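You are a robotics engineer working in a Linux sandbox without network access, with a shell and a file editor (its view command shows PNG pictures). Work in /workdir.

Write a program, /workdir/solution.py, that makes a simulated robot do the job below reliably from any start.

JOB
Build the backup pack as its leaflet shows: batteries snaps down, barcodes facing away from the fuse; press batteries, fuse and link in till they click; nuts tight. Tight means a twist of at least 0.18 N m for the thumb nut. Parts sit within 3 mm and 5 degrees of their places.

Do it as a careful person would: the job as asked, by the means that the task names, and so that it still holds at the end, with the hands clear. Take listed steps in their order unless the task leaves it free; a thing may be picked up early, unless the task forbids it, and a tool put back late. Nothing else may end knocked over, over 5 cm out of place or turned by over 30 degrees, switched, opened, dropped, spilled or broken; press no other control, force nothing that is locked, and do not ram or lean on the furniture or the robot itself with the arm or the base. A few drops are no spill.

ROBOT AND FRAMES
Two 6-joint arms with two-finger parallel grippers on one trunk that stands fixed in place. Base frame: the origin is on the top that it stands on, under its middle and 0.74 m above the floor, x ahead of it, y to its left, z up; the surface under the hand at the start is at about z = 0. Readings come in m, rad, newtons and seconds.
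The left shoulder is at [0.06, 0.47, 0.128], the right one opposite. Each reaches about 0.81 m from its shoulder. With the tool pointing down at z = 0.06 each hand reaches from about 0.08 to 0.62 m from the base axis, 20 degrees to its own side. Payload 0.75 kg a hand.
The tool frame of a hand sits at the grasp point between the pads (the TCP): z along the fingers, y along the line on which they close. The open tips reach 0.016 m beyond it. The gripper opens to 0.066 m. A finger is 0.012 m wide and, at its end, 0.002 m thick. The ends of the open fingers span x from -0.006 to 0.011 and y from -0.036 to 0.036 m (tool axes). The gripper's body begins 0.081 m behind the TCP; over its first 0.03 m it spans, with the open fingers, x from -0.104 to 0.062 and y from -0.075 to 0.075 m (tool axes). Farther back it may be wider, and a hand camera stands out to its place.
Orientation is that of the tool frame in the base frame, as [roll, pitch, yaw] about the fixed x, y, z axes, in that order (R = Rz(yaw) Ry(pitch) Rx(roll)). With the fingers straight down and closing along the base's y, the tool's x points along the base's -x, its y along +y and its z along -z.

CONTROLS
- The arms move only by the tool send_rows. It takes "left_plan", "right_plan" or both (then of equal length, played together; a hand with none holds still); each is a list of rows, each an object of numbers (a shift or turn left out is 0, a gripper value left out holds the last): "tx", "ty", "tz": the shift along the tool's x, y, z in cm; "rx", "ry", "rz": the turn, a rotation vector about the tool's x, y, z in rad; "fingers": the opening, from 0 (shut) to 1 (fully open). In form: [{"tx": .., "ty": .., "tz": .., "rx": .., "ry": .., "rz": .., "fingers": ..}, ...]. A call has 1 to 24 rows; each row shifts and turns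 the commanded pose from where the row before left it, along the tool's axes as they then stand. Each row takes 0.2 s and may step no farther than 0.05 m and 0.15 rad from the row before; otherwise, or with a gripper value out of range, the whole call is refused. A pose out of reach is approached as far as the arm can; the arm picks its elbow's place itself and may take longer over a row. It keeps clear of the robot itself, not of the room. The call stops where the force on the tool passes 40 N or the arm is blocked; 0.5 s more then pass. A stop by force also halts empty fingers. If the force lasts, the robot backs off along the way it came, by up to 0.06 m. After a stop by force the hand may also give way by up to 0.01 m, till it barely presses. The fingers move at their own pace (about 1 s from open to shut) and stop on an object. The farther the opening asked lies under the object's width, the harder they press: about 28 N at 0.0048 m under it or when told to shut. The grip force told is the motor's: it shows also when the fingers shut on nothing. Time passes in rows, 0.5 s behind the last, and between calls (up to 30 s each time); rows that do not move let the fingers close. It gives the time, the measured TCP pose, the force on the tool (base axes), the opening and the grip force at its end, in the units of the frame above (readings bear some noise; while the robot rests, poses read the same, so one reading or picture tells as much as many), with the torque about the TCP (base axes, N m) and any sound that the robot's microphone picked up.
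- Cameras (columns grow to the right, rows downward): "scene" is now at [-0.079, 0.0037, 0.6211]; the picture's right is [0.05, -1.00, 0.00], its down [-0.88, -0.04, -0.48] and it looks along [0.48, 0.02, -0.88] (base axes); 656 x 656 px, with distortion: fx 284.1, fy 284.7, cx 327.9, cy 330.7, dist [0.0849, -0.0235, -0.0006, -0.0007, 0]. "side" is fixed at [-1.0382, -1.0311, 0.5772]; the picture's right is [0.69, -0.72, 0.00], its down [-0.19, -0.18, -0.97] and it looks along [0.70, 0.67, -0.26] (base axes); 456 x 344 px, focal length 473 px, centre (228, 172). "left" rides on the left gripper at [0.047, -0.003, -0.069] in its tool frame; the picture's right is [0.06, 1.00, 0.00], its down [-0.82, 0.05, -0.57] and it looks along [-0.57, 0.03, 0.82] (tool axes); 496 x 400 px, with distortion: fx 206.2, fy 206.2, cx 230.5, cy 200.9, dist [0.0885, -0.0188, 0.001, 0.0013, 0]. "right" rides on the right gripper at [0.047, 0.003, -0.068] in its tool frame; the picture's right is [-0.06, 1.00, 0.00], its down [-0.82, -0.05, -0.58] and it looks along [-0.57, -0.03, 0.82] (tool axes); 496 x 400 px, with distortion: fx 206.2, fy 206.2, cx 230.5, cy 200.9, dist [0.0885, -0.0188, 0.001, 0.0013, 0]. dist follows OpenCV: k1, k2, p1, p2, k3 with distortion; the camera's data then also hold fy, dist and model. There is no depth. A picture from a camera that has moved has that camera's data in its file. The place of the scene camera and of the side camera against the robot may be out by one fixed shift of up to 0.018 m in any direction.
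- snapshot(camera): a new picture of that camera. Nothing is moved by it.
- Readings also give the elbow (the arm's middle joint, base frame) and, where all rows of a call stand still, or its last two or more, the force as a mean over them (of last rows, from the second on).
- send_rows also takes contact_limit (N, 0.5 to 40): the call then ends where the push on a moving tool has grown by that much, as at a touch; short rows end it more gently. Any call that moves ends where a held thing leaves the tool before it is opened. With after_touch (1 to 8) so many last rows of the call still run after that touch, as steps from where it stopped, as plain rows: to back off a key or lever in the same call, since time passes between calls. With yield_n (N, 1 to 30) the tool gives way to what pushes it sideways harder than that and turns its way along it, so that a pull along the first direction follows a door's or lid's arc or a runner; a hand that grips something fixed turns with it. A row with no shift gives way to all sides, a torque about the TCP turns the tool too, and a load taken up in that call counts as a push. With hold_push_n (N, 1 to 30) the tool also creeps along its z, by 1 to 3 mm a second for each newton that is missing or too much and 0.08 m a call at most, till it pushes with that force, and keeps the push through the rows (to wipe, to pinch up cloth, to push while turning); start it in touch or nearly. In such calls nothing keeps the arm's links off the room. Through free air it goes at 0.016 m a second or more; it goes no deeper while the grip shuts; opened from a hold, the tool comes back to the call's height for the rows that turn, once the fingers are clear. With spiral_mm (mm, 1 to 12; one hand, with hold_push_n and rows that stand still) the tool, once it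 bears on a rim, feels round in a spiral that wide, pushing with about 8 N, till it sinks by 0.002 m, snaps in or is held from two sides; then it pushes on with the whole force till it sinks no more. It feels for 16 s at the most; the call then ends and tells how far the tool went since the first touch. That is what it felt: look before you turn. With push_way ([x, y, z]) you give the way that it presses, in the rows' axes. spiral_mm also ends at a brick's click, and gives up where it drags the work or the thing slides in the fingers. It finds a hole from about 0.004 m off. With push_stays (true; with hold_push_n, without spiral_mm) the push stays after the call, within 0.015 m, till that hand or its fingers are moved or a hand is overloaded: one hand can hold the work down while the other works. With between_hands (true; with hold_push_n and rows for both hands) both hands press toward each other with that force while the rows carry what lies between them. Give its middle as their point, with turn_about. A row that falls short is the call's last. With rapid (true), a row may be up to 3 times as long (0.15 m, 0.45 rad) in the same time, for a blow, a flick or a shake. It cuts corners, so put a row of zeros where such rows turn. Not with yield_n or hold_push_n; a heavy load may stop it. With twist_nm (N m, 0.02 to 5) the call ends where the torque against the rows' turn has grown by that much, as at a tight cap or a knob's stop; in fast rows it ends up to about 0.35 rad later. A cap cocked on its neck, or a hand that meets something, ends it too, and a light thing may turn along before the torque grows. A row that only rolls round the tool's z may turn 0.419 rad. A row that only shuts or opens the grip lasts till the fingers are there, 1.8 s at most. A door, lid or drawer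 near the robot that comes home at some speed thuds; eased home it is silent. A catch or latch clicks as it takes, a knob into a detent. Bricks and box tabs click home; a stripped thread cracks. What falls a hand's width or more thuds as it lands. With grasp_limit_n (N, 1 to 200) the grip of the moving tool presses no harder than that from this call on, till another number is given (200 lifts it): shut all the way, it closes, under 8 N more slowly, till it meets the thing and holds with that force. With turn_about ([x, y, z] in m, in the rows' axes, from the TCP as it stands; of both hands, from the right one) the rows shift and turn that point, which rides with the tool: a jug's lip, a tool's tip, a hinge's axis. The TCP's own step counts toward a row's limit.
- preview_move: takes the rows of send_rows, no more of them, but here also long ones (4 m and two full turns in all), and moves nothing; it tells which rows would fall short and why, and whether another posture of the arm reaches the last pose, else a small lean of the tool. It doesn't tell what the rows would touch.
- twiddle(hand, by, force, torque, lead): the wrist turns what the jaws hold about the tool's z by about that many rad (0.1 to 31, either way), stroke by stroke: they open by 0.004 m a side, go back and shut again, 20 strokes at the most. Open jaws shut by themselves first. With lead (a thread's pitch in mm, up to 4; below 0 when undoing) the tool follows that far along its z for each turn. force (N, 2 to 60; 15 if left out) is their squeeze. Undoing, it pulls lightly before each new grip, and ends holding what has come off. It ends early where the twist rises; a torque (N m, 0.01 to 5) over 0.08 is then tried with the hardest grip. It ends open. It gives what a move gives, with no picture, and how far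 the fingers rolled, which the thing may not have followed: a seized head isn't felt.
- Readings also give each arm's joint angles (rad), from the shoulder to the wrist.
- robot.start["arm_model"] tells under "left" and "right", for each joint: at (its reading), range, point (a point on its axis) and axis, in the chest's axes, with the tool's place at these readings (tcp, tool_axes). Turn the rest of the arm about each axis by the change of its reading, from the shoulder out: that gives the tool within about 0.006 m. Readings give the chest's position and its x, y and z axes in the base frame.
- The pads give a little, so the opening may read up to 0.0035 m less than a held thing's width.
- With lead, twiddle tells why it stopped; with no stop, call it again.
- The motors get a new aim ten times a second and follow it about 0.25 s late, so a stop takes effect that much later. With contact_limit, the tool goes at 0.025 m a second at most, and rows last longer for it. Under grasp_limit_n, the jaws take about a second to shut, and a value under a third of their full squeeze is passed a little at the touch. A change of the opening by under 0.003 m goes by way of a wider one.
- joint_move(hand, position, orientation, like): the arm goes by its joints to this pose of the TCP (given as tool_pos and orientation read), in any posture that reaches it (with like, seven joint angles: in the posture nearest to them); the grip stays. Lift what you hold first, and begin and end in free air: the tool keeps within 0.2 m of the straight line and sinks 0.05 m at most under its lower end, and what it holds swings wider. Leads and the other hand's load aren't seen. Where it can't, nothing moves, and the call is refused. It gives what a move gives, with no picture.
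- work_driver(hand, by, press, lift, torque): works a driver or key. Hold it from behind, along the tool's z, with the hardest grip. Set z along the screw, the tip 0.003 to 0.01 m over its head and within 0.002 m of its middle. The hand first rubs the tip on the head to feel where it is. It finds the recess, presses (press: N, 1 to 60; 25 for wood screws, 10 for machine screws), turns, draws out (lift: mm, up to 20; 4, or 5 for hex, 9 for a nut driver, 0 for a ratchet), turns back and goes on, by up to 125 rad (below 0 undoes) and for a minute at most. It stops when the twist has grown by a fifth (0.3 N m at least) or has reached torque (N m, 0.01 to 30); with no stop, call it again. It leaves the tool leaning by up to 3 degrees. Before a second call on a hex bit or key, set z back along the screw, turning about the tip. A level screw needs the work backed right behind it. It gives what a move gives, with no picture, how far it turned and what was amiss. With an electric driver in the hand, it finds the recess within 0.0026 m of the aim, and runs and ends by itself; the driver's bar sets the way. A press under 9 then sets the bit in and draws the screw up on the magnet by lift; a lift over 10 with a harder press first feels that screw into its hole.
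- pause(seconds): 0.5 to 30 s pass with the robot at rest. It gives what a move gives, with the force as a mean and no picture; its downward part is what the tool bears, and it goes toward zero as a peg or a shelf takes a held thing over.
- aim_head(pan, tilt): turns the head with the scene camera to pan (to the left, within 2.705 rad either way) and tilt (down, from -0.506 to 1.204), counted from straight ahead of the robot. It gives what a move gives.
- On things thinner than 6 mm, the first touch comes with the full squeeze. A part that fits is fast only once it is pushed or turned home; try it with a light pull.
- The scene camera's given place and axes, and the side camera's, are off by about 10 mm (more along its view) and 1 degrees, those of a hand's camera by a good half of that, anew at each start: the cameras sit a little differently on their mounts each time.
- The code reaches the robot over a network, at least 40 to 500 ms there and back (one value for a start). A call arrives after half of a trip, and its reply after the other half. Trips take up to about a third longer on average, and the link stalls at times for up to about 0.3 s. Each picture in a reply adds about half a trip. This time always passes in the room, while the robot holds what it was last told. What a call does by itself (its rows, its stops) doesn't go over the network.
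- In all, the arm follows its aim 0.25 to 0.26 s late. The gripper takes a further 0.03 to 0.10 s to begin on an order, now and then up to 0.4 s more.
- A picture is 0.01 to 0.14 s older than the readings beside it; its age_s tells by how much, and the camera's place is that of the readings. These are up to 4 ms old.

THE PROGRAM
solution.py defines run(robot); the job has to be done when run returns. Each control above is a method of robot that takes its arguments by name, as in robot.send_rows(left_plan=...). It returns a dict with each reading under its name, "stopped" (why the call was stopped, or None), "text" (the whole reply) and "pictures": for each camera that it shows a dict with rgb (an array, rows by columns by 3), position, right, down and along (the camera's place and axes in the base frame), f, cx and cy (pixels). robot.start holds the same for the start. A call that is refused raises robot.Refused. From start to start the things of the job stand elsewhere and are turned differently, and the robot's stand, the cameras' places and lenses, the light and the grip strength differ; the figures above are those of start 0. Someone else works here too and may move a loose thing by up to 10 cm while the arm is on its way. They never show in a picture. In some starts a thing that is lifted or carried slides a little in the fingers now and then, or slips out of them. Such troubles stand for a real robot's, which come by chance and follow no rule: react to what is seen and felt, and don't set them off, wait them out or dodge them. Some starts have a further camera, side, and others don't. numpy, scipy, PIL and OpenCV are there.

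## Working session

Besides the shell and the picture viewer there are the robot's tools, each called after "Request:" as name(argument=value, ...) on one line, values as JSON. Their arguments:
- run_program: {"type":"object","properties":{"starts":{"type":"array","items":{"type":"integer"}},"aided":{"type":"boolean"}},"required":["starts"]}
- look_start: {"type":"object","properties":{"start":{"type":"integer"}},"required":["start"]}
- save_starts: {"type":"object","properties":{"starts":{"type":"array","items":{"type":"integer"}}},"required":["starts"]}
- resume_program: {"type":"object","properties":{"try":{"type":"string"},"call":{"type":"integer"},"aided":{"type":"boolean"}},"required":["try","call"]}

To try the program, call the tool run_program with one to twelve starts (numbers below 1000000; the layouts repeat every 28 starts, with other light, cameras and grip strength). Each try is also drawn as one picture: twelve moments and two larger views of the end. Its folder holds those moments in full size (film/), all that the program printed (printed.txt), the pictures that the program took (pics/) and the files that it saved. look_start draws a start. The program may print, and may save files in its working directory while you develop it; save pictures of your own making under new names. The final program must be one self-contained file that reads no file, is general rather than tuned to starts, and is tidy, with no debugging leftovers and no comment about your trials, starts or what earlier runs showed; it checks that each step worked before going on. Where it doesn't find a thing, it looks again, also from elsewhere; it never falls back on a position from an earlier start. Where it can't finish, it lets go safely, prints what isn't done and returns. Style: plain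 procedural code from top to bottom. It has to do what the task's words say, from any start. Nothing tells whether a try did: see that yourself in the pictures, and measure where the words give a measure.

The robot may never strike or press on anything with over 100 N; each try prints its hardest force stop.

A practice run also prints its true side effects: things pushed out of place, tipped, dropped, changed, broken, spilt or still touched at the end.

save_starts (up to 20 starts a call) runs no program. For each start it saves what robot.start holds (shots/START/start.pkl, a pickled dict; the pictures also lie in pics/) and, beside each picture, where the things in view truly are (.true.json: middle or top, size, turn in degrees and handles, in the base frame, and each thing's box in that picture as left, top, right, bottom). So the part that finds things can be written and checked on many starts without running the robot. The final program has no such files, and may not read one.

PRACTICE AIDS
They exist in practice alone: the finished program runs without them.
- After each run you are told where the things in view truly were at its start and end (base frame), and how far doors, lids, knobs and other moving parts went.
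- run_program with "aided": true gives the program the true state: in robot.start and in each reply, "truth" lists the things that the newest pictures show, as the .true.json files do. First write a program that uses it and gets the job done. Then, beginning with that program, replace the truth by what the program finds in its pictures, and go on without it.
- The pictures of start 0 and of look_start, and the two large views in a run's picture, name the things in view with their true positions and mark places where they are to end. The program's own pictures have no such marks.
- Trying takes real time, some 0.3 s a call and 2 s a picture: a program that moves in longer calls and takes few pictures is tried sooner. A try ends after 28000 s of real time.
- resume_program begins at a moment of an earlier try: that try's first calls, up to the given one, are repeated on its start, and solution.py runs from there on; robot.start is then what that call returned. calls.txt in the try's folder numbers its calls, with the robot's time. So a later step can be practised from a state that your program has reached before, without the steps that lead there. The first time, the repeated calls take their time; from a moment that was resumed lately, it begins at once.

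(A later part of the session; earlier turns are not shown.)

```bash
cd /workdir; cat src/d_vision.py src/e_fingers.py
```

```text
# ---------------------------------------------------------------- fitting outlines to pictures

# For each colour, the mix of red, green and blue in which it stands out from its surroundings.
CHANNELS = {'dark': (-0.33, -0.34, -0.33), 'light': (0.33, 0.34, 0.33), 'teal': (-1.6, 0.8, 0.8),
            'yellow': (0.7, 0.4, -1.1), 'red': (1.3, -0.9, -0.4)}
# The step in that mix that counts as a full edge.
CONTRAST = {'dark': 0.26, 'light': 0.18, 'teal': 0.16, 'yellow': 0.22, 'red': 0.22}


def view_of(picture, width=None):
    """A picture made ready for fitting: grey is made neutral and of brightness one."""
    rgb = picture['rgb'].astype(np.float32)
    pixels = rgb[::4, ::4].reshape(-1, 3)
    light = pixels.mean(1)
    grey = (np.ptp(pixels, axis=1) < 0.25 * light) & (light > 0.6 * np.percentile(light, 80))
    rgb = rgb / np.maximum(np.median(pixels[grey] if grey.sum() > 50 else pixels, axis=0), 1)
    smooth = cv2.GaussianBlur(rgb, (0, 0), 0.7)
    camera = np.eye(4)
    camera[:3] = np.c_[picture['right'], picture['down'], picture['along'], picture['position']]
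    camera[:3, :3] = Rotation.from_matrix(camera[:3, :3]).as_matrix()
    return dict(rgb=rgb, camera=camera, width=width, hidden=np.zeros(rgb.shape[:2], np.uint8),
                focal=np.array([picture['f'], picture.get('fy', picture['f'])]),
                centre=np.array([picture['cx'], picture['cy']]) - 0.5,
                dist=np.array(picture.get('dist', np.zeros(5)), float),
                channels={name: smooth @ np.float32(mix) for name, mix in CHANNELS.items()})


def project(view, points):
    """Pixels of points given in the camera's axes."""
    depth = np.maximum(points[..., 2], 0.003)
    x, y = points[..., 0] / depth, points[..., 1] / depth
    k1, k2, p1, p2, k3 = view['dist']
    r2 = np.minimum(x * x + y * y, 3.0)
    scale = 1 + r2 * (k1 + r2 * (k2 + r2 * k3))
    u = x * scale + 2 * p1 * x * y + p2 * (r2 + 2 * x * x)
    v = y * scale + 2 * p2 * x * y + p1 * (r2 + 2 * y * y)
    return np.stack([u, v], -1) * view['focal'] + view['centre']


def rays_of(view, pixels):
    """Directions of pixels in the camera's axes."""
    pixels = np.array(pixels, float).reshape(-1, 2)
    rays = np.c_[(pixels - view['centre']) / view['focal'], np.ones(len(pixels))]
    for _ in range(12):
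        rays[:, :2] += 0.8 * (pixels - project(view, rays)) / view['focal']
    return unit(rays)


def sample(image, pixels):
    pixels = pixels.astype(np.float32)
    flat = pixels.reshape(len(pixels), -1, 2)
    values = cv2.remap(image, flat[..., 0], flat[..., 1], cv2.INTER_LINEAR, borderMode=cv2.BORDER_REPLICATE)
    return values.reshape(pixels.shape[:-1] + image.shape[2:])


def in_sight(view, pixels, margin=3):
    rows, columns = view['hidden'].shape
    u, v = np.round(pixels).astype(int).T
    inside = (u >= margin) & (u < columns - margin) & (v >= margin) & (v < rows - margin)
    return inside & (view['hidden'][v.clip(0, rows - 1), u.clip(0, columns - 1)] == 0)


def outline(view, T, solids, others=(), spacing=3.0):
    """Points on the visible outline of the solids, whose frame lies at T in the camera's axes.

    `others` are solids in the same frame that only hide or back them.
    """
    eye = inv(T)[:3, 3]
    pixel = 1 / view['focal'][0]
    parts = []
    for k, solid in enumerate(solids):
        if solid['colour'] not in CHANNELS:
            continue
        front = solid['normals'] @ eye > solid['offsets'] - solid['edge']
        edges = solid['edges'][front[solid['edges'][:, 2]] != front[solid['edges'][:, 3]]]
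        a, b = solid['points'][edges[:, 0]], solid['points'][edges[:, 1]]
        length = np.linalg.norm(b - a, axis=1) / np.linalg.norm((a + b) / 2 - eye, axis=1)
        counts = np.maximum(1, np.round(length / pixel / spacing)).astype(int)
        which = np.repeat(np.arange(len(edges)), counts)
        share = (np.arange(len(which)) - np.repeat(np.cumsum(counts) - counts, counts) + 0.5) / counts[which]
        points = a[which] + share[:, None] * (b - a)[which]
        along = unit(b - a)[which]
        out = unit(np.cross(along, points - eye))
        out *= np.sign(np.sum(out * (points - solid['points'].mean(0)), 1))[:, None]
        parts.append((points + solid['edge'] * out, along, out, np.full(len(which), k), edges[which, :2], share))
    points, along, out, owner, ends, share = (np.concatenate(p) for p in zip(*parts))
    keep = in_sight(view, project(view, carry(T, points))) & (carry(T, points)[:, 2] > 0.02)
    points, along, out, owner, ends, share = (v[keep] for v in (points, along, out, owner, ends, share))
    every = list(solids) + list(others)
    colours = np.array([solid['colour'] for solid in every])
    far = np.linalg.norm(points - eye, axis=1)
    depths = []
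    for aside in (-0.3, -2.5, 3.0):
        found = ray_depths(every, eye, unit(points + aside * pixel * far[:, None] * out - eye))
        found[np.arange(len(points)), owner] = np.inf
        depths.append(found)
    behind = np.where(np.isfinite(depths[2].min(1)), colours[depths[2].argmin(1)], 'table')
    own = colours[owner]
    keep = ((depths[0].min(1) > far - 0.7 * MM) & (depths[1].min(1) > far - 4 * MM)
            & (depths[2].min(1) > far - 4 * MM - 6 * pixel * far) & (behind != own)
            & ~(np.isin(own, ('dark', 'light')) & np.isin(behind, ('teal', 'yellow', 'red', 'clutter'))))
    return dict(points=points[keep], along=along[keep], out=out[keep], colour=own[keep],
                owner=owner[keep], ends=ends[keep], share=share[keep])


def in_picture(view, T, marks):
    """Pixels of outline points, and the outward normals there."""
    pixels = project(view, carry(T, marks['points']))
    along = unit(project(view, carry(T, marks['points'] + 1e-4 * marks['along'])) - pixels)
    out = project(view, carry(T, marks['points'] + 1e-4 * marks['out'])) - pixels
    return pixels, unit(out - along * np.sum(out * along, 1, keepdims=True))


def find_edges(view, pixels, normals, colours, reach):
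    """Along each normal: the way to the nearest strong edge of the right kind, and its strength."""
    steps = np.arange(-reach - 1.5, reach + 1.51, 0.5)
    along = normals[:, ::-1] * [1, -1]
    grid = (pixels[:, None, None] + steps[None, :, None, None] * normals[:, None, None]
            + np.array([-1.2, 0, 1.2])[None, None, :, None] * along[:, None, None])
    profile = np.zeros(grid.shape[:2])
    for colour in set(colours):
        profile[colours == colour] = sample(view['channels'][colour], grid[colours == colour]).mean(2)
    fall = profile[:, :-4] - profile[:, 4:]
    steps = steps[3:-3]
    left, middle, right = fall[:, :-2], fall[:, 1:-1], fall[:, 2:]
    peaks = np.where((middle >= left) & (middle > right), middle, 0)
    best = np.argmax(peaks * np.exp(-0.5 * (steps / max(reach, 2.5)) ** 2), 1)
    i = np.arange(len(pixels)), best
    fine = 0.5 * (left[i] - right[i]) / np.minimum(left[i] - 2 * middle[i] + right[i], -1e-6)
    return steps[best] + 0.5 * np.clip(fine, -1, 1), peaks[i]


def edge_equations(view, T, marks, reach):
    """Linear equations for the small move of a frame that lays its outline on the picture's edges."""
    pixels, normals = in_picture(view, T, marks)
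    miss, strength = find_edges(view, pixels, normals, marks['colour'], reach)
    slope = np.stack([np.sum((project(view, carry(T, marks['points'] + 1e-5 * axis)) - pixels) * normals, 1) / 1e-5
                      for axis in np.eye(3)], 1)
    trust = np.clip(strength / [CONTRAST[colour] for colour in marks['colour']] - 0.1, 0, 1)
    return np.c_[slope, np.cross(marks['points'], slope)], miss, trust


def solve_step(J, miss, trust, reach, pull, sigma):
    """A robust least-squares step, drawn toward `pull` with the standard deviations `sigma`."""
    step = np.zeros(J.shape[1])
    prior = np.diag(1 / np.asarray(sigma) ** 2)
    for soft in (0.6, 0.35, 0.25):
        weight = trust / (1 + ((miss - J @ step) / (soft * reach)) ** 2) ** 2 / (0.5 * reach + 0.5) ** 2
        normal = J.T @ (J * weight[:, None]) + prior
        step = np.linalg.solve(normal, J.T @ (weight * miss) + prior @ pull)
    return step


def fit(view, T, solids, sigma, others=(), reaches=(8, 5, 3, 2, 2), expected=None):
    """Refines T, the pose of the solids in the camera's axes. `others` stay put in those axes.

    Blur makes a whole outline look a little larger or smaller; that is fitted along with the pose.
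    Returns the pose, the share of the outline that lies on an edge, and the number of such points.
    """
    expected = T if expected is None else expected
    for reach in reaches:
        marks = outline(view, T, solids, placed(inv(T), others))
        if len(marks['points']) < 8:
            return T, 0.0, 0
        J, miss, trust = edge_equations(view, T, marks, reach)
        J = np.c_[J, np.ones(len(J))]
        step = solve_step(J, miss, trust, reach, np.r_[gap(T, expected), 0], np.r_[sigma, 0.3])
        T = T @ pose(step[:3], step[3:6])
    good = trust / (1 + ((miss - J @ step) / 1.1) ** 4)
    return T, good.mean(), int(good.sum())


def fit_near(view, T, solids, sigma, others=()):
    """Like fit, but from several starts round T, so that it does not settle on the wrong edges."""
    starts = [np.zeros(3)] + [side * axis * 2 * sigma[:3] for axis in np.eye(3) for side in (1, -1)]
    fits = [fit(view, T @ pose(start), solids, sigma, others, expected=T) for start in starts]
    return max(fits, key=lambda f: f[1] - 0.002 * np.sum((gap(T, f[0]) / sigma) ** 2))


def search(view, T, solids, sigma, others=(), radius=0.025, yaws=(-6, 0, 6), tries=4):
    """Like fit, from a rough guess: the outline is first slid and turned in its own plane."""
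    stride = 2.5 * np.linalg.norm(T[:3, 3]) / view['focal'][0]
    steps = np.arange(-radius, radius + stride / 2, stride)
    shifts = np.stack(np.meshgrid(steps, steps, [0.0]), -1)[:, :, 0] @ T[:3, :3].T
    slopes = {}
    candidates = []
    for yaw in yaws:
        turned = T @ at(yaw=yaw)
        marks = outline(view, turned, solids, placed(inv(turned), others), spacing=5)
        if len(marks['points']) < 8:
            continue
        normals = in_picture(view, turned, marks)[1]
        points = carry(turned, marks['points']).astype(np.float32)
        score = np.zeros(shifts.shape[:2], np.float32)
        for colour in set(marks['colour']):
            if colour not in slopes:
                soft = cv2.GaussianBlur(view['channels'][colour], (0, 0), 1.5)
                slope = np.dstack(np.gradient(soft)[::-1]) * (view['hidden'] == 0)[..., None]
                slopes[colour] = slope / (np.linalg.norm(slope, axis=2, keepdims=True) + 0.2 * CONTRAST[colour])
                slopes[colour][[0, -1]] = slopes[colour][:, [0, -1]] = 0
            own = marks['colour'] == colour
            found = sample(slopes[colour], project(view, points[own, None, None] + shifts.astype(np.float32)))
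            score -= np.einsum('nijk,nk->ij', found, normals[own]) / len(points)
        for row, column in np.argwhere(score == cv2.dilate(score, np.ones((5, 5)))):
            candidates.append((score[row, column], pose(shifts[row, column]) @ turned))
    candidates.sort(key=lambda c: -c[0])
    fits = [fit(view, start, solids, sigma, others, reaches=(8, 6, 4, 3, 2, 2)) for _, start in candidates[:tries]]
    return max(fits, key=lambda f: f[1] ** 2 * np.sqrt(f[2]), default=(T, 0.0, 0))


# ---------------------------------------------------------------- the fingers in the hand's pictures

# Outline edges of a finger in the tool's axes (mm, y counted from its pad), and the side that is free.
FINGER_EDGES = [((-2.6, 0.1, 13.6), (-23.1, 5.8, -43.2), (-1, 0, 0), 40),
                ((8.4, 2.7, 14.2), (15.9, 18.6, -22.6), (1, 0, 1), 40),
                ((0.2, -0.1, 16.0), (6.1, -0.05, 16.0), (0, 0, 1), 10)]
FINGER_SHADES = [[(-1.7, 0, 16), (8, 0, 16), (8, 1.9, 16), (17.4, 21.8, -30), (10, 25, -52), (-26, 6.6, -51)],
                 [(14.8, 2, -17), (14.8, 100, -17), (-26, 75, -51), (-26, 6.6, -51)]]


def finger_points(points, width, side):
    return (np.array(points, float) * MM + [0, width / 2, 0]) * [1, side, 1]


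def finger_marks(width):
    parts = []
    for side in (1, -1):
        for a, b, out, count in FINGER_EDGES:
            a, b = finger_points([a, b], width, side)
            parts.append((np.linspace(a, b, count), np.tile(unit(b - a), (count, 1)), np.tile(out, (count, 1))))
    points, along, out = (np.concatenate(p) for p in zip(*parts))
    return dict(points=points, along=along, out=out.astype(float), colour=np.full(len(points), 'dark'))


def fit_mount(views, given):
    """The camera's true pose in the tool's axes, from the fingers' outlines, and the share that fits."""
    best = (given, 0.0)
    for guess in [(0, 0, 0), (6, 0, 0), (-6, 0, 0), (0, 6, 0), (0, -6, 0)]:
        for depth in (0, 10, -10):
            T = inv(given @ at(guess[0], guess[1], depth))
            for reach in (25, 18, 12, 8, 5, 3, 2, 2):
                equations = []
                for view in views:
                    marks = finger_marks(view['width'])
                    J, miss, trust = edge_equations(view, T, marks, reach)
                    equations.append((J, miss, trust * in_sight(view, in_picture(view, T, marks)[0])))
                J, miss, trust = (np.concatenate(e) for e in zip(*equations))
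                step = solve_step(J, miss, trust, reach, gap(T, inv(given)), spread(6, 4, 6, 0.4, 0.4, 0.4))
                T = T @ pose(step[:3], step[3:])
            share = np.mean((np.abs(miss) < 1) & (trust > 0.05))
            if share > best[1]:
                best = (inv(T), share)
            if share > 0.9:
                return best
    return best


def hide_fingers(view, mount):
    for side in (1, -1):
        for shade in FINGER_SHADES:
            corners = finger_points(shade, view['width'], side)
            rim = np.concatenate([np.linspace(a, b, 12) for a, b in zip(corners, np.roll(corners, -1, 0))])
            pixels = project(view, carry(inv(mount), rim))
            cv2.fillPoly(view['hidden'], [np.round(pixels.clip(-3000, 3000)).astype(np.int32)], 1)
    view['hidden'] = cv2.dilate(view['hidden'], cv2.getStructuringElement(cv2.MORPH_ELLIPSE, (7, 7)))
```

```bash
cd /workdir; cat src/f_arm.py src/g_look.py
```

```text
# ---------------------------------------------------------------- the arms

UPPER_ARM = np.array([0.05955, 0.3])
FOREARM = 0.3
WRIST_TO_TOOL = 0.1997
EASY_REACH = 0.59
FULL_OPENING = 0.066
SIDE = {'right': 1, 'left': -1}
# How far each joint gives under a torque (rad per N m).
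GIVE = np.array([0, 1 / 300, 1 / 800, 0, 0, 0])


class Trouble(Exception):
    """A step that could not be done."""


def about(axis, angle):
    return pose(turn=np.eye(3)[axis] * angle)


def shoulder(hand):
    return np.array([0.06, -0.47 * SIDE[hand], 0.128])


def forward(hand, q):
    side = SIDE[hand]
    return (pose(shoulder(hand)) @ about(2, side * q[0]) @ about(1, q[1])
            @ pose((UPPER_ARM[0], 0, UPPER_ARM[1])) @ about(1, q[2] - np.pi / 2) @ pose((FOREARM, 0, 0))
            @ about(0, side * q[3]) @ about(1, q[4]) @ pose((WRIST_TO_TOOL, 0, 0))
            @ about(0, side * q[5]) @ about(1, np.pi / 2))


def wrist_of(hand, T):
    """The way from the shoulder to the wrist."""
    return T[:3, 3] - WRIST_TO_TOOL * T[:3, 2] - shoulder(hand)


def inverse(hand, T):
    """Joint angles for a tool pose; an arm that can't reach it comes out stretched."""
    side = SIDE[hand]
    wrist = wrist_of(hand, T)
    upper, far = np.linalg.norm(UPPER_ARM), np.linalg.norm(wrist)
    kink = np.arctan2(*UPPER_ARM)
    bend = np.arccos(np.clip((far ** 2 - upper ** 2 - FOREARM ** 2) / (2 * upper * FOREARM), -1, 1))
    lean = np.arctan2(np.hypot(*wrist[:2]), wrist[2]) - np.arctan2(FOREARM * np.sin(bend), upper + FOREARM * np.cos(bend))
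    swing = np.arctan2(wrist[1], wrist[0])
    M = inv(about(2, swing) @ about(1, lean + bend - np.pi / 2)) @ T @ about(1, -np.pi / 2)
    return np.array([side * swing, lean - kink, bend + kink, side * np.arctan2(M[1, 0], -M[2, 0]),
                     np.arccos(np.clip(M[0, 0], -1, 1)), side * np.arctan2(M[0, 1], M[0, 2])])


def new_arm(robot, hand):
    arm = dict(robot=robot, hand=hand, learned=np.zeros((6, 2)), doubt=np.tile(np.eye(2) * 0.002 ** 2, (6, 1, 1)),
               shift=np.zeros(3), skew=np.eye(3), errors={}, held=None, heard='')
    take_reading(arm, robot.start)
    lose_aim(arm)
    return arm


def take_reading(arm, reply):
    hand = arm['hand']
    arm['read'] = pose(reply[hand + '_tool_pos'])
    arm['read'][:3, :3] = Rotation.from_euler('xyz', reply[hand + '_orientation']).as_matrix()
    arm['joints'] = inverse(hand, arm['read'])
    arm['width'] = reply[hand + '_grip_width']
    arm['force'] = np.array(reply[hand + '_contact_force'])
    arm['heard'] += str(reply.get('heard') or '')
    arm['reply'] = reply


def tool(arm):
    """Where the tool truly is: the reading, put right by what its camera last saw."""
    T = pose(arm['read'][:3, 3] + arm['shift'])
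    T[:3, :3] = arm['skew'] @ arm['read'][:3, :3]
    return T


def as_read(arm, T):
    read = pose(T[:3, 3] - arm['shift'])
    read[:3, :3] = arm['skew'].T @ T[:3, :3]
    return read


def bands(arm, q):
    """Each joint's sag under the arm's weight, and half the width of its dead band (rad)."""
    droop = 0.052 * np.hypot(*wrist_of(arm['hand'], forward(arm['hand'], q))[:2]) - 0.0045
    sag = np.array([0, droop, 0.0085, 0, 0.0005, 0])
    slack = np.array([0.005, 0.0035 + 0.38 * abs(droop), 0.0075, 0.0015, 0.001, 0.0045])
    return sag + arm['learned'][:, 0], np.maximum(slack + arm['learned'][:, 1], 0)


def lose_aim(arm):
    """After a call that set the arm's aim by itself, takes it to be where the arm rests."""
    arm['aim'] = forward(arm['hand'], arm['joints'] - bands(arm, arm['joints'])[0])
    arm['aim known'] = False


def regain_aim(arm):
    """In free air, gives the arm an aim that is known exactly."""
    lose_aim(arm)
    hand, aim = arm['hand'], arm['aim']
    take_reading(arm, arm['robot'].joint_move(
        hand=hand, position=aim[:3, 3].tolist(), like=list(arm['reply'][hand + '_joint angles']),
        orientation=Rotation.from_matrix(aim[:3, :3]).as_euler('xyz').tolist()))
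    arm['aim known'] = True


def send(arm, rows, **options):
    """Plays rows. Returns whether all of them ran."""
    for first in range(0, len(rows), 24):
        reply = arm['robot'].send_rows(**{arm['hand'] + '_plan': rows[first:first + 24]}, **options)
        take_reading(arm, reply)
        if reply['stopped'] or 'short by' in reply['text'] or 'out of reach' in reply['text']:
            lose_aim(arm)
            return False
    return True


def rows_through(arm, aims):
    """Rows that lead the arm's aim through these poses."""
    rows = []
    for aim in aims:
        while True:
            step = gap(arm['aim'], aim)
            size = max(np.linalg.norm(step[:3]) / 0.048, np.linalg.norm(step[3:]) / 0.145, 1.0)
            step /= size
            rows.append(dict(zip(('tx', 'ty', 'tz', 'rx', 'ry', 'rz'), (step * [100, 100, 100, 1, 1, 1]).tolist())))
            arm['aim'] = arm['aim'] @ pose(step[:3], step[3:])
            if size == 1.0:
                break
    return rows


def joint_path(arm, goals, stride):
    """Joint angles along straight lines through true tool poses, about `stride` apart."""
    hand = arm['hand']
    path = []
    start, start_q = arm['read'], arm['joints']
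    for goal in goals:
        goal = as_read(arm, goal)
        goal_q = inverse(hand, goal)
        roll = SIDE[hand] * np.array([start_q[5], goal_q[5]])
        A, B = start @ about(2, -roll[0]), goal @ about(2, -roll[1])
        way = gap(A, B)
        turn = np.linalg.norm(way[3:] + [0, 0, roll[1] - roll[0]])
        count = int(max(np.linalg.norm(way[:3]) / stride, turn / 0.125)) + 1
        for t in np.arange(1, count + 1) / count:
            path.append(inverse(hand, A @ pose(t * way[:3], t * way[3:]) @ about(2, roll[0] + t * (roll[1] - roll[0]))))
        start, start_q = goal, goal_q
    return path


def learn_bands(arm, before, way):
    """Refines each joint's sag and dead band from where it came to rest (a small Kalman filter)."""
    sag, slack = bands(arm, arm['joints'])
    surprise = arm['joints'] - inverse(arm['hand'], arm['aim']) - sag + way * slack
    moved = arm['joints'] - before
    for j in range(6):
        arm['doubt'][j] += np.eye(2) * (0.0003 ** 2 + (0.003 * np.linalg.norm(moved[:3])) ** 2)
        if moved[j] * way[j] > 0.002:
            H = np.array([1, -way[j]])
            gain = arm['doubt'][j] @ H / (H @ arm['doubt'][j] @ H + 0.0022 ** 2)
            arm['learned'][j] += gain * np.clip(surprise[j], -0.006, 0.006)
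            arm['doubt'][j] -= np.outer(gain, H @ arm['doubt'][j])


def move(arm, *goals, stride=0.03, width=None, push=None):
    """Moves the tool through true poses, leading each joint by its dead band.

    With push (N) the tool is expected to meet something, and ends bearing down with that force.
    """
    hand = arm['hand']
    before = last = arm['joints']
    way = np.zeros(6)
    aims = []
    for q in joint_path(arm, goals, stride):
        turning = np.abs(q - last) > 0.0008
        way = np.where(turning, np.sign(q - last), way)
        last = np.where(turning, q, last)
        sag, slack = bands(arm, q)
        aims.append(q - sag + way * slack)
    if push:
        lever = np.array([forward(hand, q)[2, 3] - forward(hand, q + nudge)[2, 3] for nudge in np.eye(6) * 1e-4]) / 1e-4
        count = int(push / 4) + 1
        aims += [aims[-1] + GIVE * lever * push * (k + 1) / count for k in range(count)]
    rows = rows_through(arm, [forward(hand, q) for q in aims + aims[-1:]])
    if width is not None:
        rows[0]['fingers'] = min(width / FULL_OPENING, 1.0)
    done = send(arm, rows)
    if done and push is None and arm['aim known']:
        learn_bands(arm, before, way)
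    return done


def grip(arm, width):
    send(arm, [dict(fingers=min(width / FULL_OPENING, 1.0))])


def roll_to(arm, angle, step, **options):
    """Rolls the tool round its own axis, to an angle of the wrist. Returns whether it got there."""
    turn = angle - SIDE[arm['hand']] * inverse(arm['hand'], arm['aim'])[5]
    count = int(abs(turn) / step) + 1
    arm['aim'] = arm['aim'] @ about(2, turn)
    return send(arm, [dict(rz=turn / count)] * count, **options)


def rest_at(arm, T):
    """Aims the tool so that it bears on nothing when it is on the axis of T."""
    hand = arm['hand']
    q = inverse(hand, as_read(arm, T))
    q -= bands(arm, q)[0]
    q[5] = inverse(hand, arm['aim'])[5]
    send(arm, rows_through(arm, [forward(hand, q)]))


def raised(T, height):
    return pose((0, 0, height)) @ T


def settle(arm, goal, within, stride=0.012):
    """Brings the tool to a pose, to within that much sideways."""
    for _ in range(4):
        if not move(arm, goal, stride=stride):
            raise Trouble(f"the {arm['hand']} hand can't get to its place")
        miss = gap(goal, tool(arm))
        log('settle', miss / spread(1, 1, 1, 1, 1, 1))
        if np.linalg.norm((tool(arm) - goal)[:2, 3]) < within and abs(miss[5]) < 0.45 * DEG * within / MM:
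            return

# ---------------------------------------------------------------- looking

# The spot between the pads that holds a part, in the tool's axes.
PADS = at(3, 0, 8)


def upright(x, y, yaw, z=0.0):
    return pose((x, y, z), (0, 0, yaw))


def solids_of(world, stand, but=None):
    """A stand with the parts that are on it."""
    return STANDS[stand] + [s for part in world['parts'] if part['on'] == stand and part is not but
                            for s in placed(part['at'], PARTS[part['kind']])]


def scene_view(robot):
    return view_of(robot.snapshot(camera='scene')['pictures']['scene'])


def find_stand(view, world, stand, around, radius=0.13):
    """A stand's pose from the scene camera, or None."""
    T, share, count = search(view, inv(view['camera']) @ around, solids_of(world, stand),
                             spread(30, 30, 15, 0.7, 0.7, 10), radius=radius, yaws=range(-42, 43, 7), tries=6)
    if share < 0.35:
        return None
    eye, found = view['camera'][:3, 3], view['camera'] @ T
    spot = eye + (found[:3, 3] - eye) * eye[2] / (eye[2] - found[2, 3])
    return upright(spot[0], spot[1], yaw_of(found))


def hand_view(arm):
    hand = arm['hand']
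    view = view_of(arm['robot'].snapshot(camera=hand)['pictures'][hand], arm['width'])
    if 'mount' in arm:
        hide_fingers(view, arm['mount'])
    return view


def camera_pose(arm):
    return tool(arm) @ arm['mount']


def calibrate(arm):
    """Finds how the hand's camera sits on its mount."""
    arm.pop('mount', None)
    views = []
    for width in (0.025, FULL_OPENING):
        grip(arm, width)
        views.append(hand_view(arm))
    mount, share = fit_mount(views, inv(arm['read']) @ views[-1]['camera'])
    arm['mount'] = mount
    log('calibrate', share)
    return share


def held_solids(arm):
    """What the hand holds, in its camera's axes."""
    if arm['held'] is None:
        return []
    solids = placed(inv(arm['mount']) @ arm['held']['at'], PARTS[arm['held']['kind']])
    return [dict(solid, colour='clutter') for solid in solids]


def error_key(arm, world, stand, T):
    """The readings' error is kept for each stand and each way in which the hand faces it."""
    return stand, int(np.round(yaw_of(inv(world[stand]) @ T) / (np.pi / 2))) % 4


def sight_stand(arm, view, world, stand):
    """Puts the arm's reading right from its picture of a stand. Returns whether the stand was seen."""
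    pivot = world[stand].copy()
    pivot[:3, 3] = tool(arm)[:3, 3]
    guess = inv(camera_pose(arm)) @ pivot
    solids, others = placed(inv(pivot) @ world[stand], solids_of(world, stand)), held_solids(arm)
    key = error_key(arm, world, stand, tool(arm))
    T, share, count = guess, 0.0, 0
    if stand in arm['errors']:
        T, share, count = fit_near(view, guess, solids, spread(2, 2, 1.2, 0.7, 0.7, 0.7), others)
    if share < 0.7:
        found = search(view, guess, solids, spread(15, 15, 8, 3, 3, 4), others, 0.04)
        if found[1] > share + 0.05:
            T, share, count = found
    log('sight', stand, share, count, gap(guess, T) / spread(1, 1, 1, 1, 1, 1), view=view, T=T @ inv(pivot) @ world[stand], solids=solids_of(world, stand), others=others, parts=[(p['kind'], p['at']) for p in world['parts'] if p['on'] == stand])
    if share < 0.45 or count < 35:
        return False
    true = pivot @ inv(T) @ inv(arm['mount'])
    arm['shift'] = true[:3, 3] - arm['read'][:3, 3]
    arm['skew'] = true[:3, :3] @ arm['read'][:3, :3].T
    arm['errors'][key] = arm['errors'][stand] = arm['shift'], arm['skew']
    return True


def sight_part(arm, view, world, part, sigma=spread(2, 2, 0.3, 1, 1, 3)):
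    """A part's pose on its stand as the hand's picture shows it, and the share of its outline that fits."""
    stand = inv(camera_pose(arm)) @ world[part['on']]
    others = placed(stand, solids_of(world, part['on'], but=part)) + held_solids(arm)
    T, share, count = fit_near(view, stand @ part['at'], PARTS[part['kind']], sigma, others)
    log('part', part['kind'], share, count, gap(stand @ part['at'], T) / spread(1, 1, 1, 1, 1, 1), view=view, T=T, solids=PARTS[part['kind']], others=others)
    return inv(stand) @ T, share if count >= 10 else 0.0


def sight_held(arm, view):
    """Finds how the part sits between the pads. Returns the share of its outline that fits."""
    part = arm['held']
    solids = placed(inv(PADS) @ part['at'], PARTS[part['kind']])
    before = inv(arm['mount']) @ PADS
    sigma = spread(1, 0.4, 1, 0.5, 2, 0.7)
    T, share, count = fit_near(view, before, solids, sigma)
    if share < 0.6:
        for slide in (3, 6, 10):
            for tip in (0, 8, -8):
                found = fit(view, before @ at(z=slide) @ about(1, tip * DEG), solids, 1.5 * sigma)
                if found[1] > share + 0.1:
                    T, share, count = found
    log('held', part['kind'], share, count, gap(before, T) / spread(1, 1, 1, 1, 1, 1), view=view, T=T, solids=solids, parts=[(part['kind'], inv(PADS) @ part['at'])])
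    if share > 0.4:
        part['at'] = arm['mount'] @ T @ inv(PADS) @ part['at']
    return share


def label_tint(arm, view, battery):
    """How teal the label's place on a battery's near side is, against the side's lower part.

    The barcode's label is black on white and comes out near 0; the other side comes out near 1.
    """
    T = inv(camera_pose(arm)) @ battery
    side = np.sign(inv(T)[1, 3])
    tints = []
    for low, high in ((31, 37), (19, 25)):
        x, z = np.meshgrid(np.linspace(-7, 7, 15), np.linspace(low, high, 5))
        pixels = project(view, carry(T, np.c_[x.ravel(), np.full(x.size, side * 8.45), z.ravel()] * MM))
        pixels = pixels[in_sight(view, pixels)]
        if len(pixels) < 25:
            return None
        red, green, blue = sample(view['rgb'], pixels).mean(0)
        tints.append(1 - 2 * red / (green + blue))
    log('tints', np.array(tints))
    return tints[0] / tints[1] if tints[1] > 0.08 else None
```

```bash
cd /workdir; cat src/h_handle.py src/i_job.py; cat dev/x12.py dev/rec.py dev/mk.sh
```

```text
# ---------------------------------------------------------------- picking and placing

# The tool's axes in a thing's frame: fingers down, closing along x, the camera on the robot's side.
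DOWN = np.array([[0, -1, 0, 0], [-1, 0, 0, 0], [0, 0, -1, 0], [0, 0, 0, 1.0]])
FINGERTIPS = at(3, 0, 16)
HEIGHTS = {'battery': BATTERY_HEIGHT, 'plate': 23, 'nut': 15, 'fuse': 34, 'link': 37}
CLEAR_HEIGHT = 0.105


def hand_at(x, y, z, yaw=0.0, lean=0.0):
    """The tool's pose with the fingertips at a place (mm); it leans away from its camera's side."""
    return at(x, y, z, yaw) @ DOWN @ about(1, lean * DEG) @ inv(FINGERTIPS)


def lowest(arm, T):
    """How high the lowest point of the fingers and their load is, with the tool at T."""
    return min((T @ FINGERTIPS)[2, 3], (T @ arm['held']['at'])[2, 3] if arm['held'] else 1)


def travel(arm, world, stand, goal, width=None):
    """Takes the tool up, across and down to a pose near a stand."""
    here = tool(arm)
    if not arm['aim known']:
        move(arm, raised(here, max(CLEAR_HEIGHT - lowest(arm, here), 0.02)), stride=0.02)
        regain_aim(arm)
    before = arm['shift'], arm['skew']
    start = as_read(arm, raised(tool(arm), max(CLEAR_HEIGHT - lowest(arm, tool(arm)), 0)))
    known = arm['errors']
    arm['shift'], arm['skew'] = known.get(error_key(arm, world, stand, goal), known.get(stand, (np.zeros(3), before[1])))
    start[:3, 3] += arm['shift']
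    start[:3, :3] = arm['skew'] @ start[:3, :3]
    goals = [start, raised(goal, max(CLEAR_HEIGHT - lowest(arm, goal), 0))]
    for k, T in enumerate(goals):
        wrist = wrist_of(arm['hand'], as_read(arm, T))
        top = np.sqrt(max(EASY_REACH ** 2 - wrist[0] ** 2 - wrist[1] ** 2, 0))
        floor = (tool(arm), goal)[k][2, 3] - T[2, 3]
        goals[k] = raised(T, max(min(top - wrist[2], 0), floor))
    if not move(arm, *goals, goal, width=width):
        raise Trouble(f"the {arm['hand']} hand can't get to the {stand}")


def look(arm, world, stand):
    view = hand_view(arm)
    if not sight_stand(arm, view, world, stand):
        raise Trouble(f'the {stand} is not in sight')
    return view


def off_by(arm, goal):
    """How far the tool is from a pose, sideways, with its tilt counted in."""
    return np.linalg.norm((tool(arm) - goal)[:2, 3]) + 0.1 * np.linalg.norm(gap(goal, tool(arm))[3:])


def pick(arm, world, part, grasp, width, opening):
    """Takes a part from its stand. The grasp is the tool's pose in the part's frame."""
    stand = part['on']
    above = HEIGHTS[part['kind']] * MM - (grasp @ FINGERTIPS)[2, 3]
    goal = world[stand] @ part['at'] @ grasp
    first = error_key(arm, world, stand, goal) not in arm['errors']
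    travel(arm, world, stand, raised(goal, above + (0.035 if first else 0.018)), opening * MM)
    for _ in range(3):
        view = look(arm, world, stand)
        seen, share = sight_part(arm, view, world, part)
        if share < 0.35:
            raise Trouble(f"the {part['kind']} is not where it was")
        goal = world[stand] @ seen @ grasp
        if off_by(arm, goal) < 0.006 and not first:
            break
        first = False
        move(arm, raised(goal, above + 0.018), stride=0.015)
    settle(arm, raised(goal, above + 0.003), (opening - width) / 2 * MM - 0.0015)
    move(arm, goal, stride=0.008, push=0)
    log('at grasp', gap(goal, tool(arm)) / spread(1, 1, 1, 1, 1, 1), arm['force'])
    grip(arm, 0)
    log('gripped', arm['width'] * 1000, gap(goal, tool(arm)) / spread(1, 1, 1, 1, 1, 1), arm['force'])
    if not -3.5 < arm['width'] / MM - width < 2:
        raise Trouble(f"the fingers did not close on the {part['kind']}")
    miss = gap(goal @ PADS, tool(arm) @ PADS) * [1, 0, 1, 0, 1, 0]
    part.update(on='hand', at=PADS @ inv(pose(miss[:3], miss[3:])) @ inv(grasp @ PADS), width=arm['width'])
    arm['held'] = part
    move(arm, raised(tool(arm), 0.022), stride=0.008, push=0)


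def line_up(arm, world, seat, rim, within):
    """Brings the held part to just above where it first meets its seat on the base."""
    part = arm['held']
    goal = world['base'] @ seat @ inv(part['at'])
    first = error_key(arm, world, 'base', goal) not in arm['errors']
    travel(arm, world, 'base', raised(goal, rim + (0.03 if first else 0.014)))
    for _ in range(4):
        if abs(arm['width'] - part['width']) > 0.003:
            raise Trouble(f"the {part['kind']} has slipped out of the fingers")
        view = hand_view(arm)
        sight_held(arm, view)
        if not sight_stand(arm, view, world, 'base'):
            raise Trouble('the base is not in sight')
        goal = world['base'] @ seat @ inv(part['at'])
        if off_by(arm, goal) < 0.005 and not first:
            break
        first = False
        move(arm, raised(goal, rim + 0.012), stride=0.015)
    settle(arm, raised(goal, rim + 0.0025), within, stride=0.005)
    return goal


def let_go(arm, part, seat, opening):
    """Opens the fingers on a part that stands on the base, and draws them up clear of it."""
    move(arm, tool(arm), push=0)
    grip(arm, opening * MM)
    arm['held'] = None
    part.update(on='base', at=seat)
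    move(arm, raised(tool(arm), 0.035), stride=0.012, push=0)


def height_over(arm, goal):
    return (tool(arm) - goal)[2, 3]


def enter(arm, world, seat, rim, depth):
    """Gets the held part over its rim, `depth` deep at least. Returns the tool's pose at the seat."""
    part = arm['held']
    for attempt in range(6):
        goal = line_up(arm, world, seat, rim, 0.0011)
        move(arm, raised(goal, rim - depth - 0.0035), stride=0.003, push=0.1)
        log('entered', part['kind'], gap(world['base'] @ seat, tool(arm) @ part['at']) / spread(1, 1, 1, 1, 1, 1), arm['force'], truth_of(arm, world, part, seat))
        if height_over(arm, goal) > rim - depth and part['kind'] != 'nut':
            send(arm, [{}] * 3, hold_push_n=5, spiral_mm=5)
            lose_aim(arm)
            log('spiral', gap(world['base'] @ seat, tool(arm) @ part['at']) / spread(1, 1, 1, 1, 1, 1), arm['force'])
        if height_over(arm, goal) <= rim - depth and np.linalg.norm((tool(arm) - goal)[:2, 3]) < 0.0035:
            return goal
        move(arm, raised(tool(arm), rim + 0.008 - height_over(arm, goal)), stride=0.008, push=0)
    raise Trouble(f"the {part['kind']} does not go into its place")


def plug_in(arm, world, seat, rim, opening):
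    """Puts the held part into its socket and presses it till it clicks."""
    part = arm['held']
    arm['heard'] = ''
    goal = enter(arm, world, seat, rim, 0.003)
    for force in (13, 19, 25):
        move(arm, raised(tool(arm), -height_over(arm, goal)), stride=0.004, push=force)
        log('pressed', force, gap(world['base'] @ seat, tool(arm) @ part['at']) / spread(1, 1, 1, 1, 1, 1), arm['force'], arm['heard'])
        if arm['heard']:
            break
    v = hand_view(arm); sight_held(arm, v); sight_stand(arm, v, world, 'base')
    log('SEATED', part['kind'], seat[:2, 3] * 1000, gap(world['base'] @ seat, tool(arm) @ part['at']) / spread(1, 1, 1, 1, 1, 1))
    let_go(arm, part, seat, opening)

# ---------------------------------------------------------------- the job

ROUGH_PLACES = {'base': (0.16, 0.0), 'battery board': (0.16, 0.28), 'parts board': (0.16, -0.24)}
RELAY = at(3, -55, DECK)
STROKE = 2.85
PITCH = 0.001


def park(arm):
    here = tool(arm)
    rest = upright(0.25, -0.33 * SIDE[arm['hand']], -90 * DEG) @ hand_at(0, 0, 150)
    height = max(here[2, 3], rest[2, 3])
    up = max(CLEAR_HEIGHT - lowest(arm, here), 0)
    wrist = wrist_of(arm['hand'], arm['read'])
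    top = np.sqrt(max(EASY_REACH ** 2 - wrist[0] ** 2 - wrist[1] ** 2, 0))
    move(arm, raised(here, max(min(up, top - wrist[2]), 0)), raised(rest, height - rest[2, 3]), rest, stride=0.04)
    if not arm['aim known']:
        regain_aim(arm)


def near_shoulder(arm, world, part, limit):
    place = (world[part['on']] @ part['at'])[:3, 3]
    return np.hypot(*(place - shoulder(arm['hand']))[:2]) < limit


def get_ready(robot):
    world = dict(parts=[dict(kind=kind, on=stand, at=T) for stand in STOCK for kind, T in STOCK[stand]])
    view = view_of(robot.start['pictures']['scene'])
    for stand, (x, y) in ROUGH_PLACES.items():
        world[stand] = find_stand(view, world, stand, upright(x, y, -90 * DEG))
    arms = [new_arm(robot, hand) for hand in ('left', 'right')]
    for arm in arms:
        park(arm)
        calibrate(arm)
    return world, arms


def read_barcodes(arm, world, row):
    """Finds which way round the batteries of a row stand."""
    goal = world['battery board'] @ row[1]['at'] @ hand_at(0, 0, 85)
    travel(arm, world, 'battery board', goal, 0.04)
    view = look(arm, world, 'battery board')
    if off_by(arm, goal) > 0.008:
        move(arm, raised(goal, -0.01))
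        view = look(arm, world, 'battery board')
    for part in row:
        seen, share = sight_part(arm, view, world, part)
        tint = label_tint(arm, view, world['battery board'] @ seen)
        log('tint', tint)
        if tint < 0.33:
            part['at'] = part['at'] @ at(yaw=180)


def fit_battery(arm, world, part, socket):
    turned = part['at'][0, 0] < 0
    if near_shoulder(arm, world, part, 0.158):
        grasp, width, opening = hand_at(-4, 0, 34, -90, -25) if turned else hand_at(4, 0, 34, -90, 25), 16.9, 26
    else:
        grasp, width, opening = hand_at(0, 0, 30, 180 if turned else 0), 26.1, 38
    pick(arm, world, part, grasp, width, opening)
    plug_in(arm, world, at(*socket, DECK), 0.0117, width + 8)


def fit_batteries(arm, world):
    batteries = [part for part in world['parts'] if part['kind'] == 'battery']
    for first in (0, 3):
        row = batteries[first:first + 3]
        read_barcodes(arm, world, row)
        for k in (1, 0, 2):
            fit_battery(arm, world, row[k], SOCKETS[first + 2 - k])
            checkpoint('battery%d' % (first + k))
    park(arm)


def the(world, kind):
    return [part for part in world['parts'] if part['kind'] == kind]


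def fit_plate(arm, world):
    plate, = the(world, 'plate')
    seat = at(0, STUDS[0][1], SHOULDER)
    pick(arm, world, plate, hand_at(0, 0, 9), 59.6, 66)
    checkpoint('plate picked')
    goal = enter(arm, world, seat, (STUD_TOP - SHOULDER) * MM, 0.005)
    move(arm, raised(tool(arm), -height_over(arm, goal)), stride=0.003, push=3)
    log('down', gap(world['base'] @ seat, tool(arm) @ plate['at']) / spread(1, 1, 1, 1, 1, 1), arm['force'])
    let_go(arm, plate, seat, 66)
    view = look(arm, world, 'base')
    plate['at'] = sight_part(arm, view, world, plate, spread(1, 1, 0.3, 0.3, 0.3, 1))[0]


def rolled(arm, T):
    """T, turned round its own z as the tool now is."""
    return T @ about(2, yaw_of(inv(T) @ tool(arm)))


def screw_down(arm, world, nut, seat):
    """Runs the held nut down its stud with a light grip, then tightens it with the full one."""
    side = SIDE[arm['hand']]
    axis = world['base'] @ seat @ hand_at(0, 0, 3.5) @ at(3)
    height = height_over(arm, axis)
    turned, stops = 0.0, 0
    rest_at(arm, tool(arm))
    for _ in range(16):
        send(arm, [dict(fingers=0)], grasp_limit_n=200 if stops else 10)
        if arm['width'] < 0.022:
            raise Trouble('the nut is not between the fingers')
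        begin = side * arm['joints'][5]
        if stops:
            free = roll_to(arm, begin + 0.9, 0.05, twist_nm=0.25)
        else:
            free = roll_to(arm, STROKE, 0.41, twist_nm=0.12)
        turned += side * arm['joints'][5] - begin
        log('stroke', free, turned, side * arm['joints'][5] - begin, (tool(arm) - axis)[:3, 3] * 1000, arm['width'] * 1000, arm['reply'][arm['hand'] + '_moment'], [(t['centre'],t['yaw']) for t in arm['reply'].get('truth',[]) if 'nut' in t['name'] and t['centre'][2]>0.05])
        stops = 0 if free else stops + 1
        send(arm, [dict(fingers=0.038 / FULL_OPENING)], grasp_limit_n=200)
        if stops == 3:
            break
        goal = raised(axis, max(height - PITCH * turned / (2 * np.pi), 0.001))
        if not arm['aim known']:
            move(arm, raised(rolled(arm, goal), 0.022), stride=0.01, push=0)
            regain_aim(arm)
            move(arm, raised(goal, 0.018), stride=0.01)
            arm['held'] = None
            nut.update(on='base', at=seat)
            view = look(arm, world, 'base')
            sight_part(arm, view, world, nut, spread(1, 1, 4, 1, 1, 1))
            settle(arm, goal, 0.0015, stride=0.006)
        rest_at(arm, goal)
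        if not stops:
            roll_to(arm, -STROKE, 0.41)
    arm['held'] = None
    nut.update(on='base', at=seat)
    move(arm, raised(tool(arm), 0.035), stride=0.012, push=0)
    view = look(arm, world, 'base')
    sight_part(arm, view, world, nut, spread(1, 1, 4, 1, 1, 1))


def fit_nut(arm, world, nut, stud, yaw):
    pick(arm, world, nut, hand_at(0, 0, 3.5, yaw) @ at(3), 27, 36)
    seat = at(*stud, SHOULDER + PLATE_THICK)
    enter(arm, world, seat @ at(yaw=-yaw), (STUD_TOP - SHOULDER - PLATE_THICK) * MM, 0.0025)
    screw_down(arm, world, nut, seat)


def relay_nut(arm, world, nut):
    pick(arm, world, nut, hand_at(0, 0, 4.5, 90, 12), 27, 36)
    goal = line_up(arm, world, RELAY @ at(yaw=-90), 0.012, 0.002)
    move(arm, goal, stride=0.004, push=2)
    let_go(arm, nut, RELAY, 34)


def fit_fuse(arm, world):
    fuse, = the(world, 'fuse')
    pick(arm, world, fuse, hand_at(0, 0, 18, 90, -25), 13.8, 26)
    plug_in(arm, world, at(*FUSE_SOCKET, DECK), 0.0098, 22)


def fit_link(arm, world):
    link, = the(world, 'link')
    pick(arm, world, link, hand_at(0, 0, 19), 22, 36)
    plug_in(arm, world, at(*LINK_SOCKET, DECK), 0.0117, 30)

def survey(robot,world,arm):
    try:
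        log('SURVEY',arm['hand'],arm['width'],[ (t['name'],t['centre'],t['yaw'],t['tilt']) for t in arm['reply'].get('truth',[]) if t.get('tilt',0)>3 and 'leaflet' not in t['name']])
        v=hand_view(arm); log('survey0',view=v)
        if arm['held'] and abs(arm['width']-arm['held']['width'])<0.003: return
        arm['held']=None
        here=tool(arm); stand=min(STANDS,key=lambda s:np.linalg.norm((world[s]-here)[:3,3]))
        move(arm,raised(here,0.03),push=0); regain_aim(arm); grip(arm,0.066)
        x,y,z=(inv(world[stand])@here)[:3,3]*1000
        for dx,dy,z,yaw in((0,-10,110,0),(30,-10,110,60),(-30,-10,110,-60)):
            try:
                travel(arm,world,stand,world[stand]@hand_at(x+dx,y+dy,z,yaw)); look(arm,world,stand)
            except Trouble as e: log('survey trouble',e)
        park(arm)
        robot.snapshot(camera='scene'); log('END',[ (t['name'],t['centre'],t['yaw'],t['tilt']) for t in robot.log[-1][2].get('truth',[]) if t.get('tilt',0)>3 and 'leaflet' not in t['name']])
    except Exception as e: log('survey failed',repr(e))

def run(robot):
    world,arms=get_ready(robot); STATE.update(world=world,arms=arms); L,R=arms
    inner,outer=the(world,'nut')
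    checkpoint('ready')
    try:
        arm=L; fit_batteries(L,world); checkpoint('batteries')
        arm=R; fit_plate(R,world); checkpoint('plate')
        relay_nut(R,world,outer); checkpoint('relay')
        fit_nut(R,world,inner,STUDS[0],90); park(R); checkpoint('nut1')
        arm=L; fit_nut(L,world,outer,STUDS[1],0); park(L); checkpoint('nut2')
        arm=R; fit_fuse(R,world); checkpoint('fuse')
        fit_link(R,world); checkpoint('link'); park(R)
        robot.snapshot(camera='scene'); print('ALL DONE')
    except Trouble as e:
        print('TROUBLE',robot.n,e); log('TROUBLE',e); checkpoint('trouble'); survey(robot,world,arm)


# ---- development only: record every call ----
import pickle as _pk, os as _os
np.set_printoptions(precision=2, suppress=True, linewidth=200)
_N = [0]
STATE = {}
def checkpoint(name):
    if 'world' in STATE:
        _pk.dump((STATE['world'], [{k: v for k, v in a.items() if k not in ('robot', 'reply')} for a in STATE['arms']]), open('state_%s.pkl' % name.replace(' ', '_'), 'wb'))
        log('CHECKPOINT', name)
def restore(robot, blob):
    import base64
    world, arms = _pk.loads(base64.b64decode(blob))
    for a in arms:
        a['robot'] = robot
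        if a['hand'] + '_tool_pos' in robot.start: take_reading(a, robot.start)
    STATE.update(world=world, arms=arms)
    return world, arms
def log(*a, view=None, T=None, solids=None, others=(), parts=()):
    tag = ''
    if view is not None:
        _N[0] += 1; tag = '[%03d]' % _N[0]
        REC.note('view', n=_N[0], what=a, T=T, parts=parts, solids=_pk.dumps(solids), others=_pk.dumps(others), width=view['width'], hidden=np.packbits(view['hidden']))
    print('%4d %6.1f' % (REC.n, REC.clock), tag, *[round(float(x), 3) if isinstance(x, (float, np.floating)) else x for x in a], file=REC.out, flush=True)
def truth_of(arm, world, part, seat):
    name = dict(battery='backup battery', plate='clamp plate', nut='thumb nut', fuse='fuse carrier', link='link plug')[part['kind']]
    c = [t for t in arm['reply'].get('truth', []) if t['name'] == name]
    if not c: return ''
    t = min(c, key=lambda t: np.linalg.norm(np.array(t['centre']) - arm['read'][:3, 3]))
    return 'TRUE %s yaw %s tilt %s foot %.1f' % (t['centre'], t['yaw'], t['tilt'], (t['foot_top_z'][0] - seat[2, 3]) * 1000)
class _Rec:
    def __init__(s, robot):
        s._r = robot; s.start = robot.start; s.Refused = robot.Refused; s.log = [('start', {}, s._pack(robot.start))]; s.n = 0; s.clock = 0
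        s.out = open('log.txt', 'w')
    def _pack(s, r):
        r = dict(r); pics = {}
        for c, p in r.get('pictures', {}).items():
            p = dict(p); p['png'] = cv2.imencode('.jpg', p.pop('rgb'), [cv2.IMWRITE_JPEG_QUALITY, 97, cv2.IMWRITE_JPEG_SAMPLING_FACTOR, cv2.IMWRITE_JPEG_SAMPLING_FACTOR_444])[1]; pics[c] = p
        r['pictures'] = pics
        return r
    def note(s, kind, **kw):
        s.log.append(('note', dict(kw, kind=kind), {}))
    def __getattr__(s, n):
        def f(**kw):
            r = getattr(s._r, n)(**kw); s.log.append((n, kw, s._pack(r))); s.n += 1; s.clock = r.get('clock', s.clock)
            extra = [l for l in r['text'].split('\n') if not l.startswith(('clock', 'left_', 'right_', 'chest', 'head pan', 'taken', 'left joints', 'right joints'))]
            if extra or r.get('stopped'): print('%4d %6.1f   >' % (s.n, s.clock), n, r.get('stopped'), extra, file=s.out, flush=True)
            return r
        return f
_run = run
REC = None
def run(robot):
    global REC
    REC = _Rec(robot)
    try:
        _run(REC)
    finally:
        _pk.dump(REC.log, open('log.pkl', 'wb'))
#!/bin/bash
# mk.sh X.py [state.pkl]
cd /workdir; cat src/[a-z]_*.py dev/$1 dev/rec.py > solution.py
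if [ -n "$2" ]; then echo "BLOB='$(base64 -w0 $2)'" >> solution.py; fi
python3 -m py_compile solution.py
```

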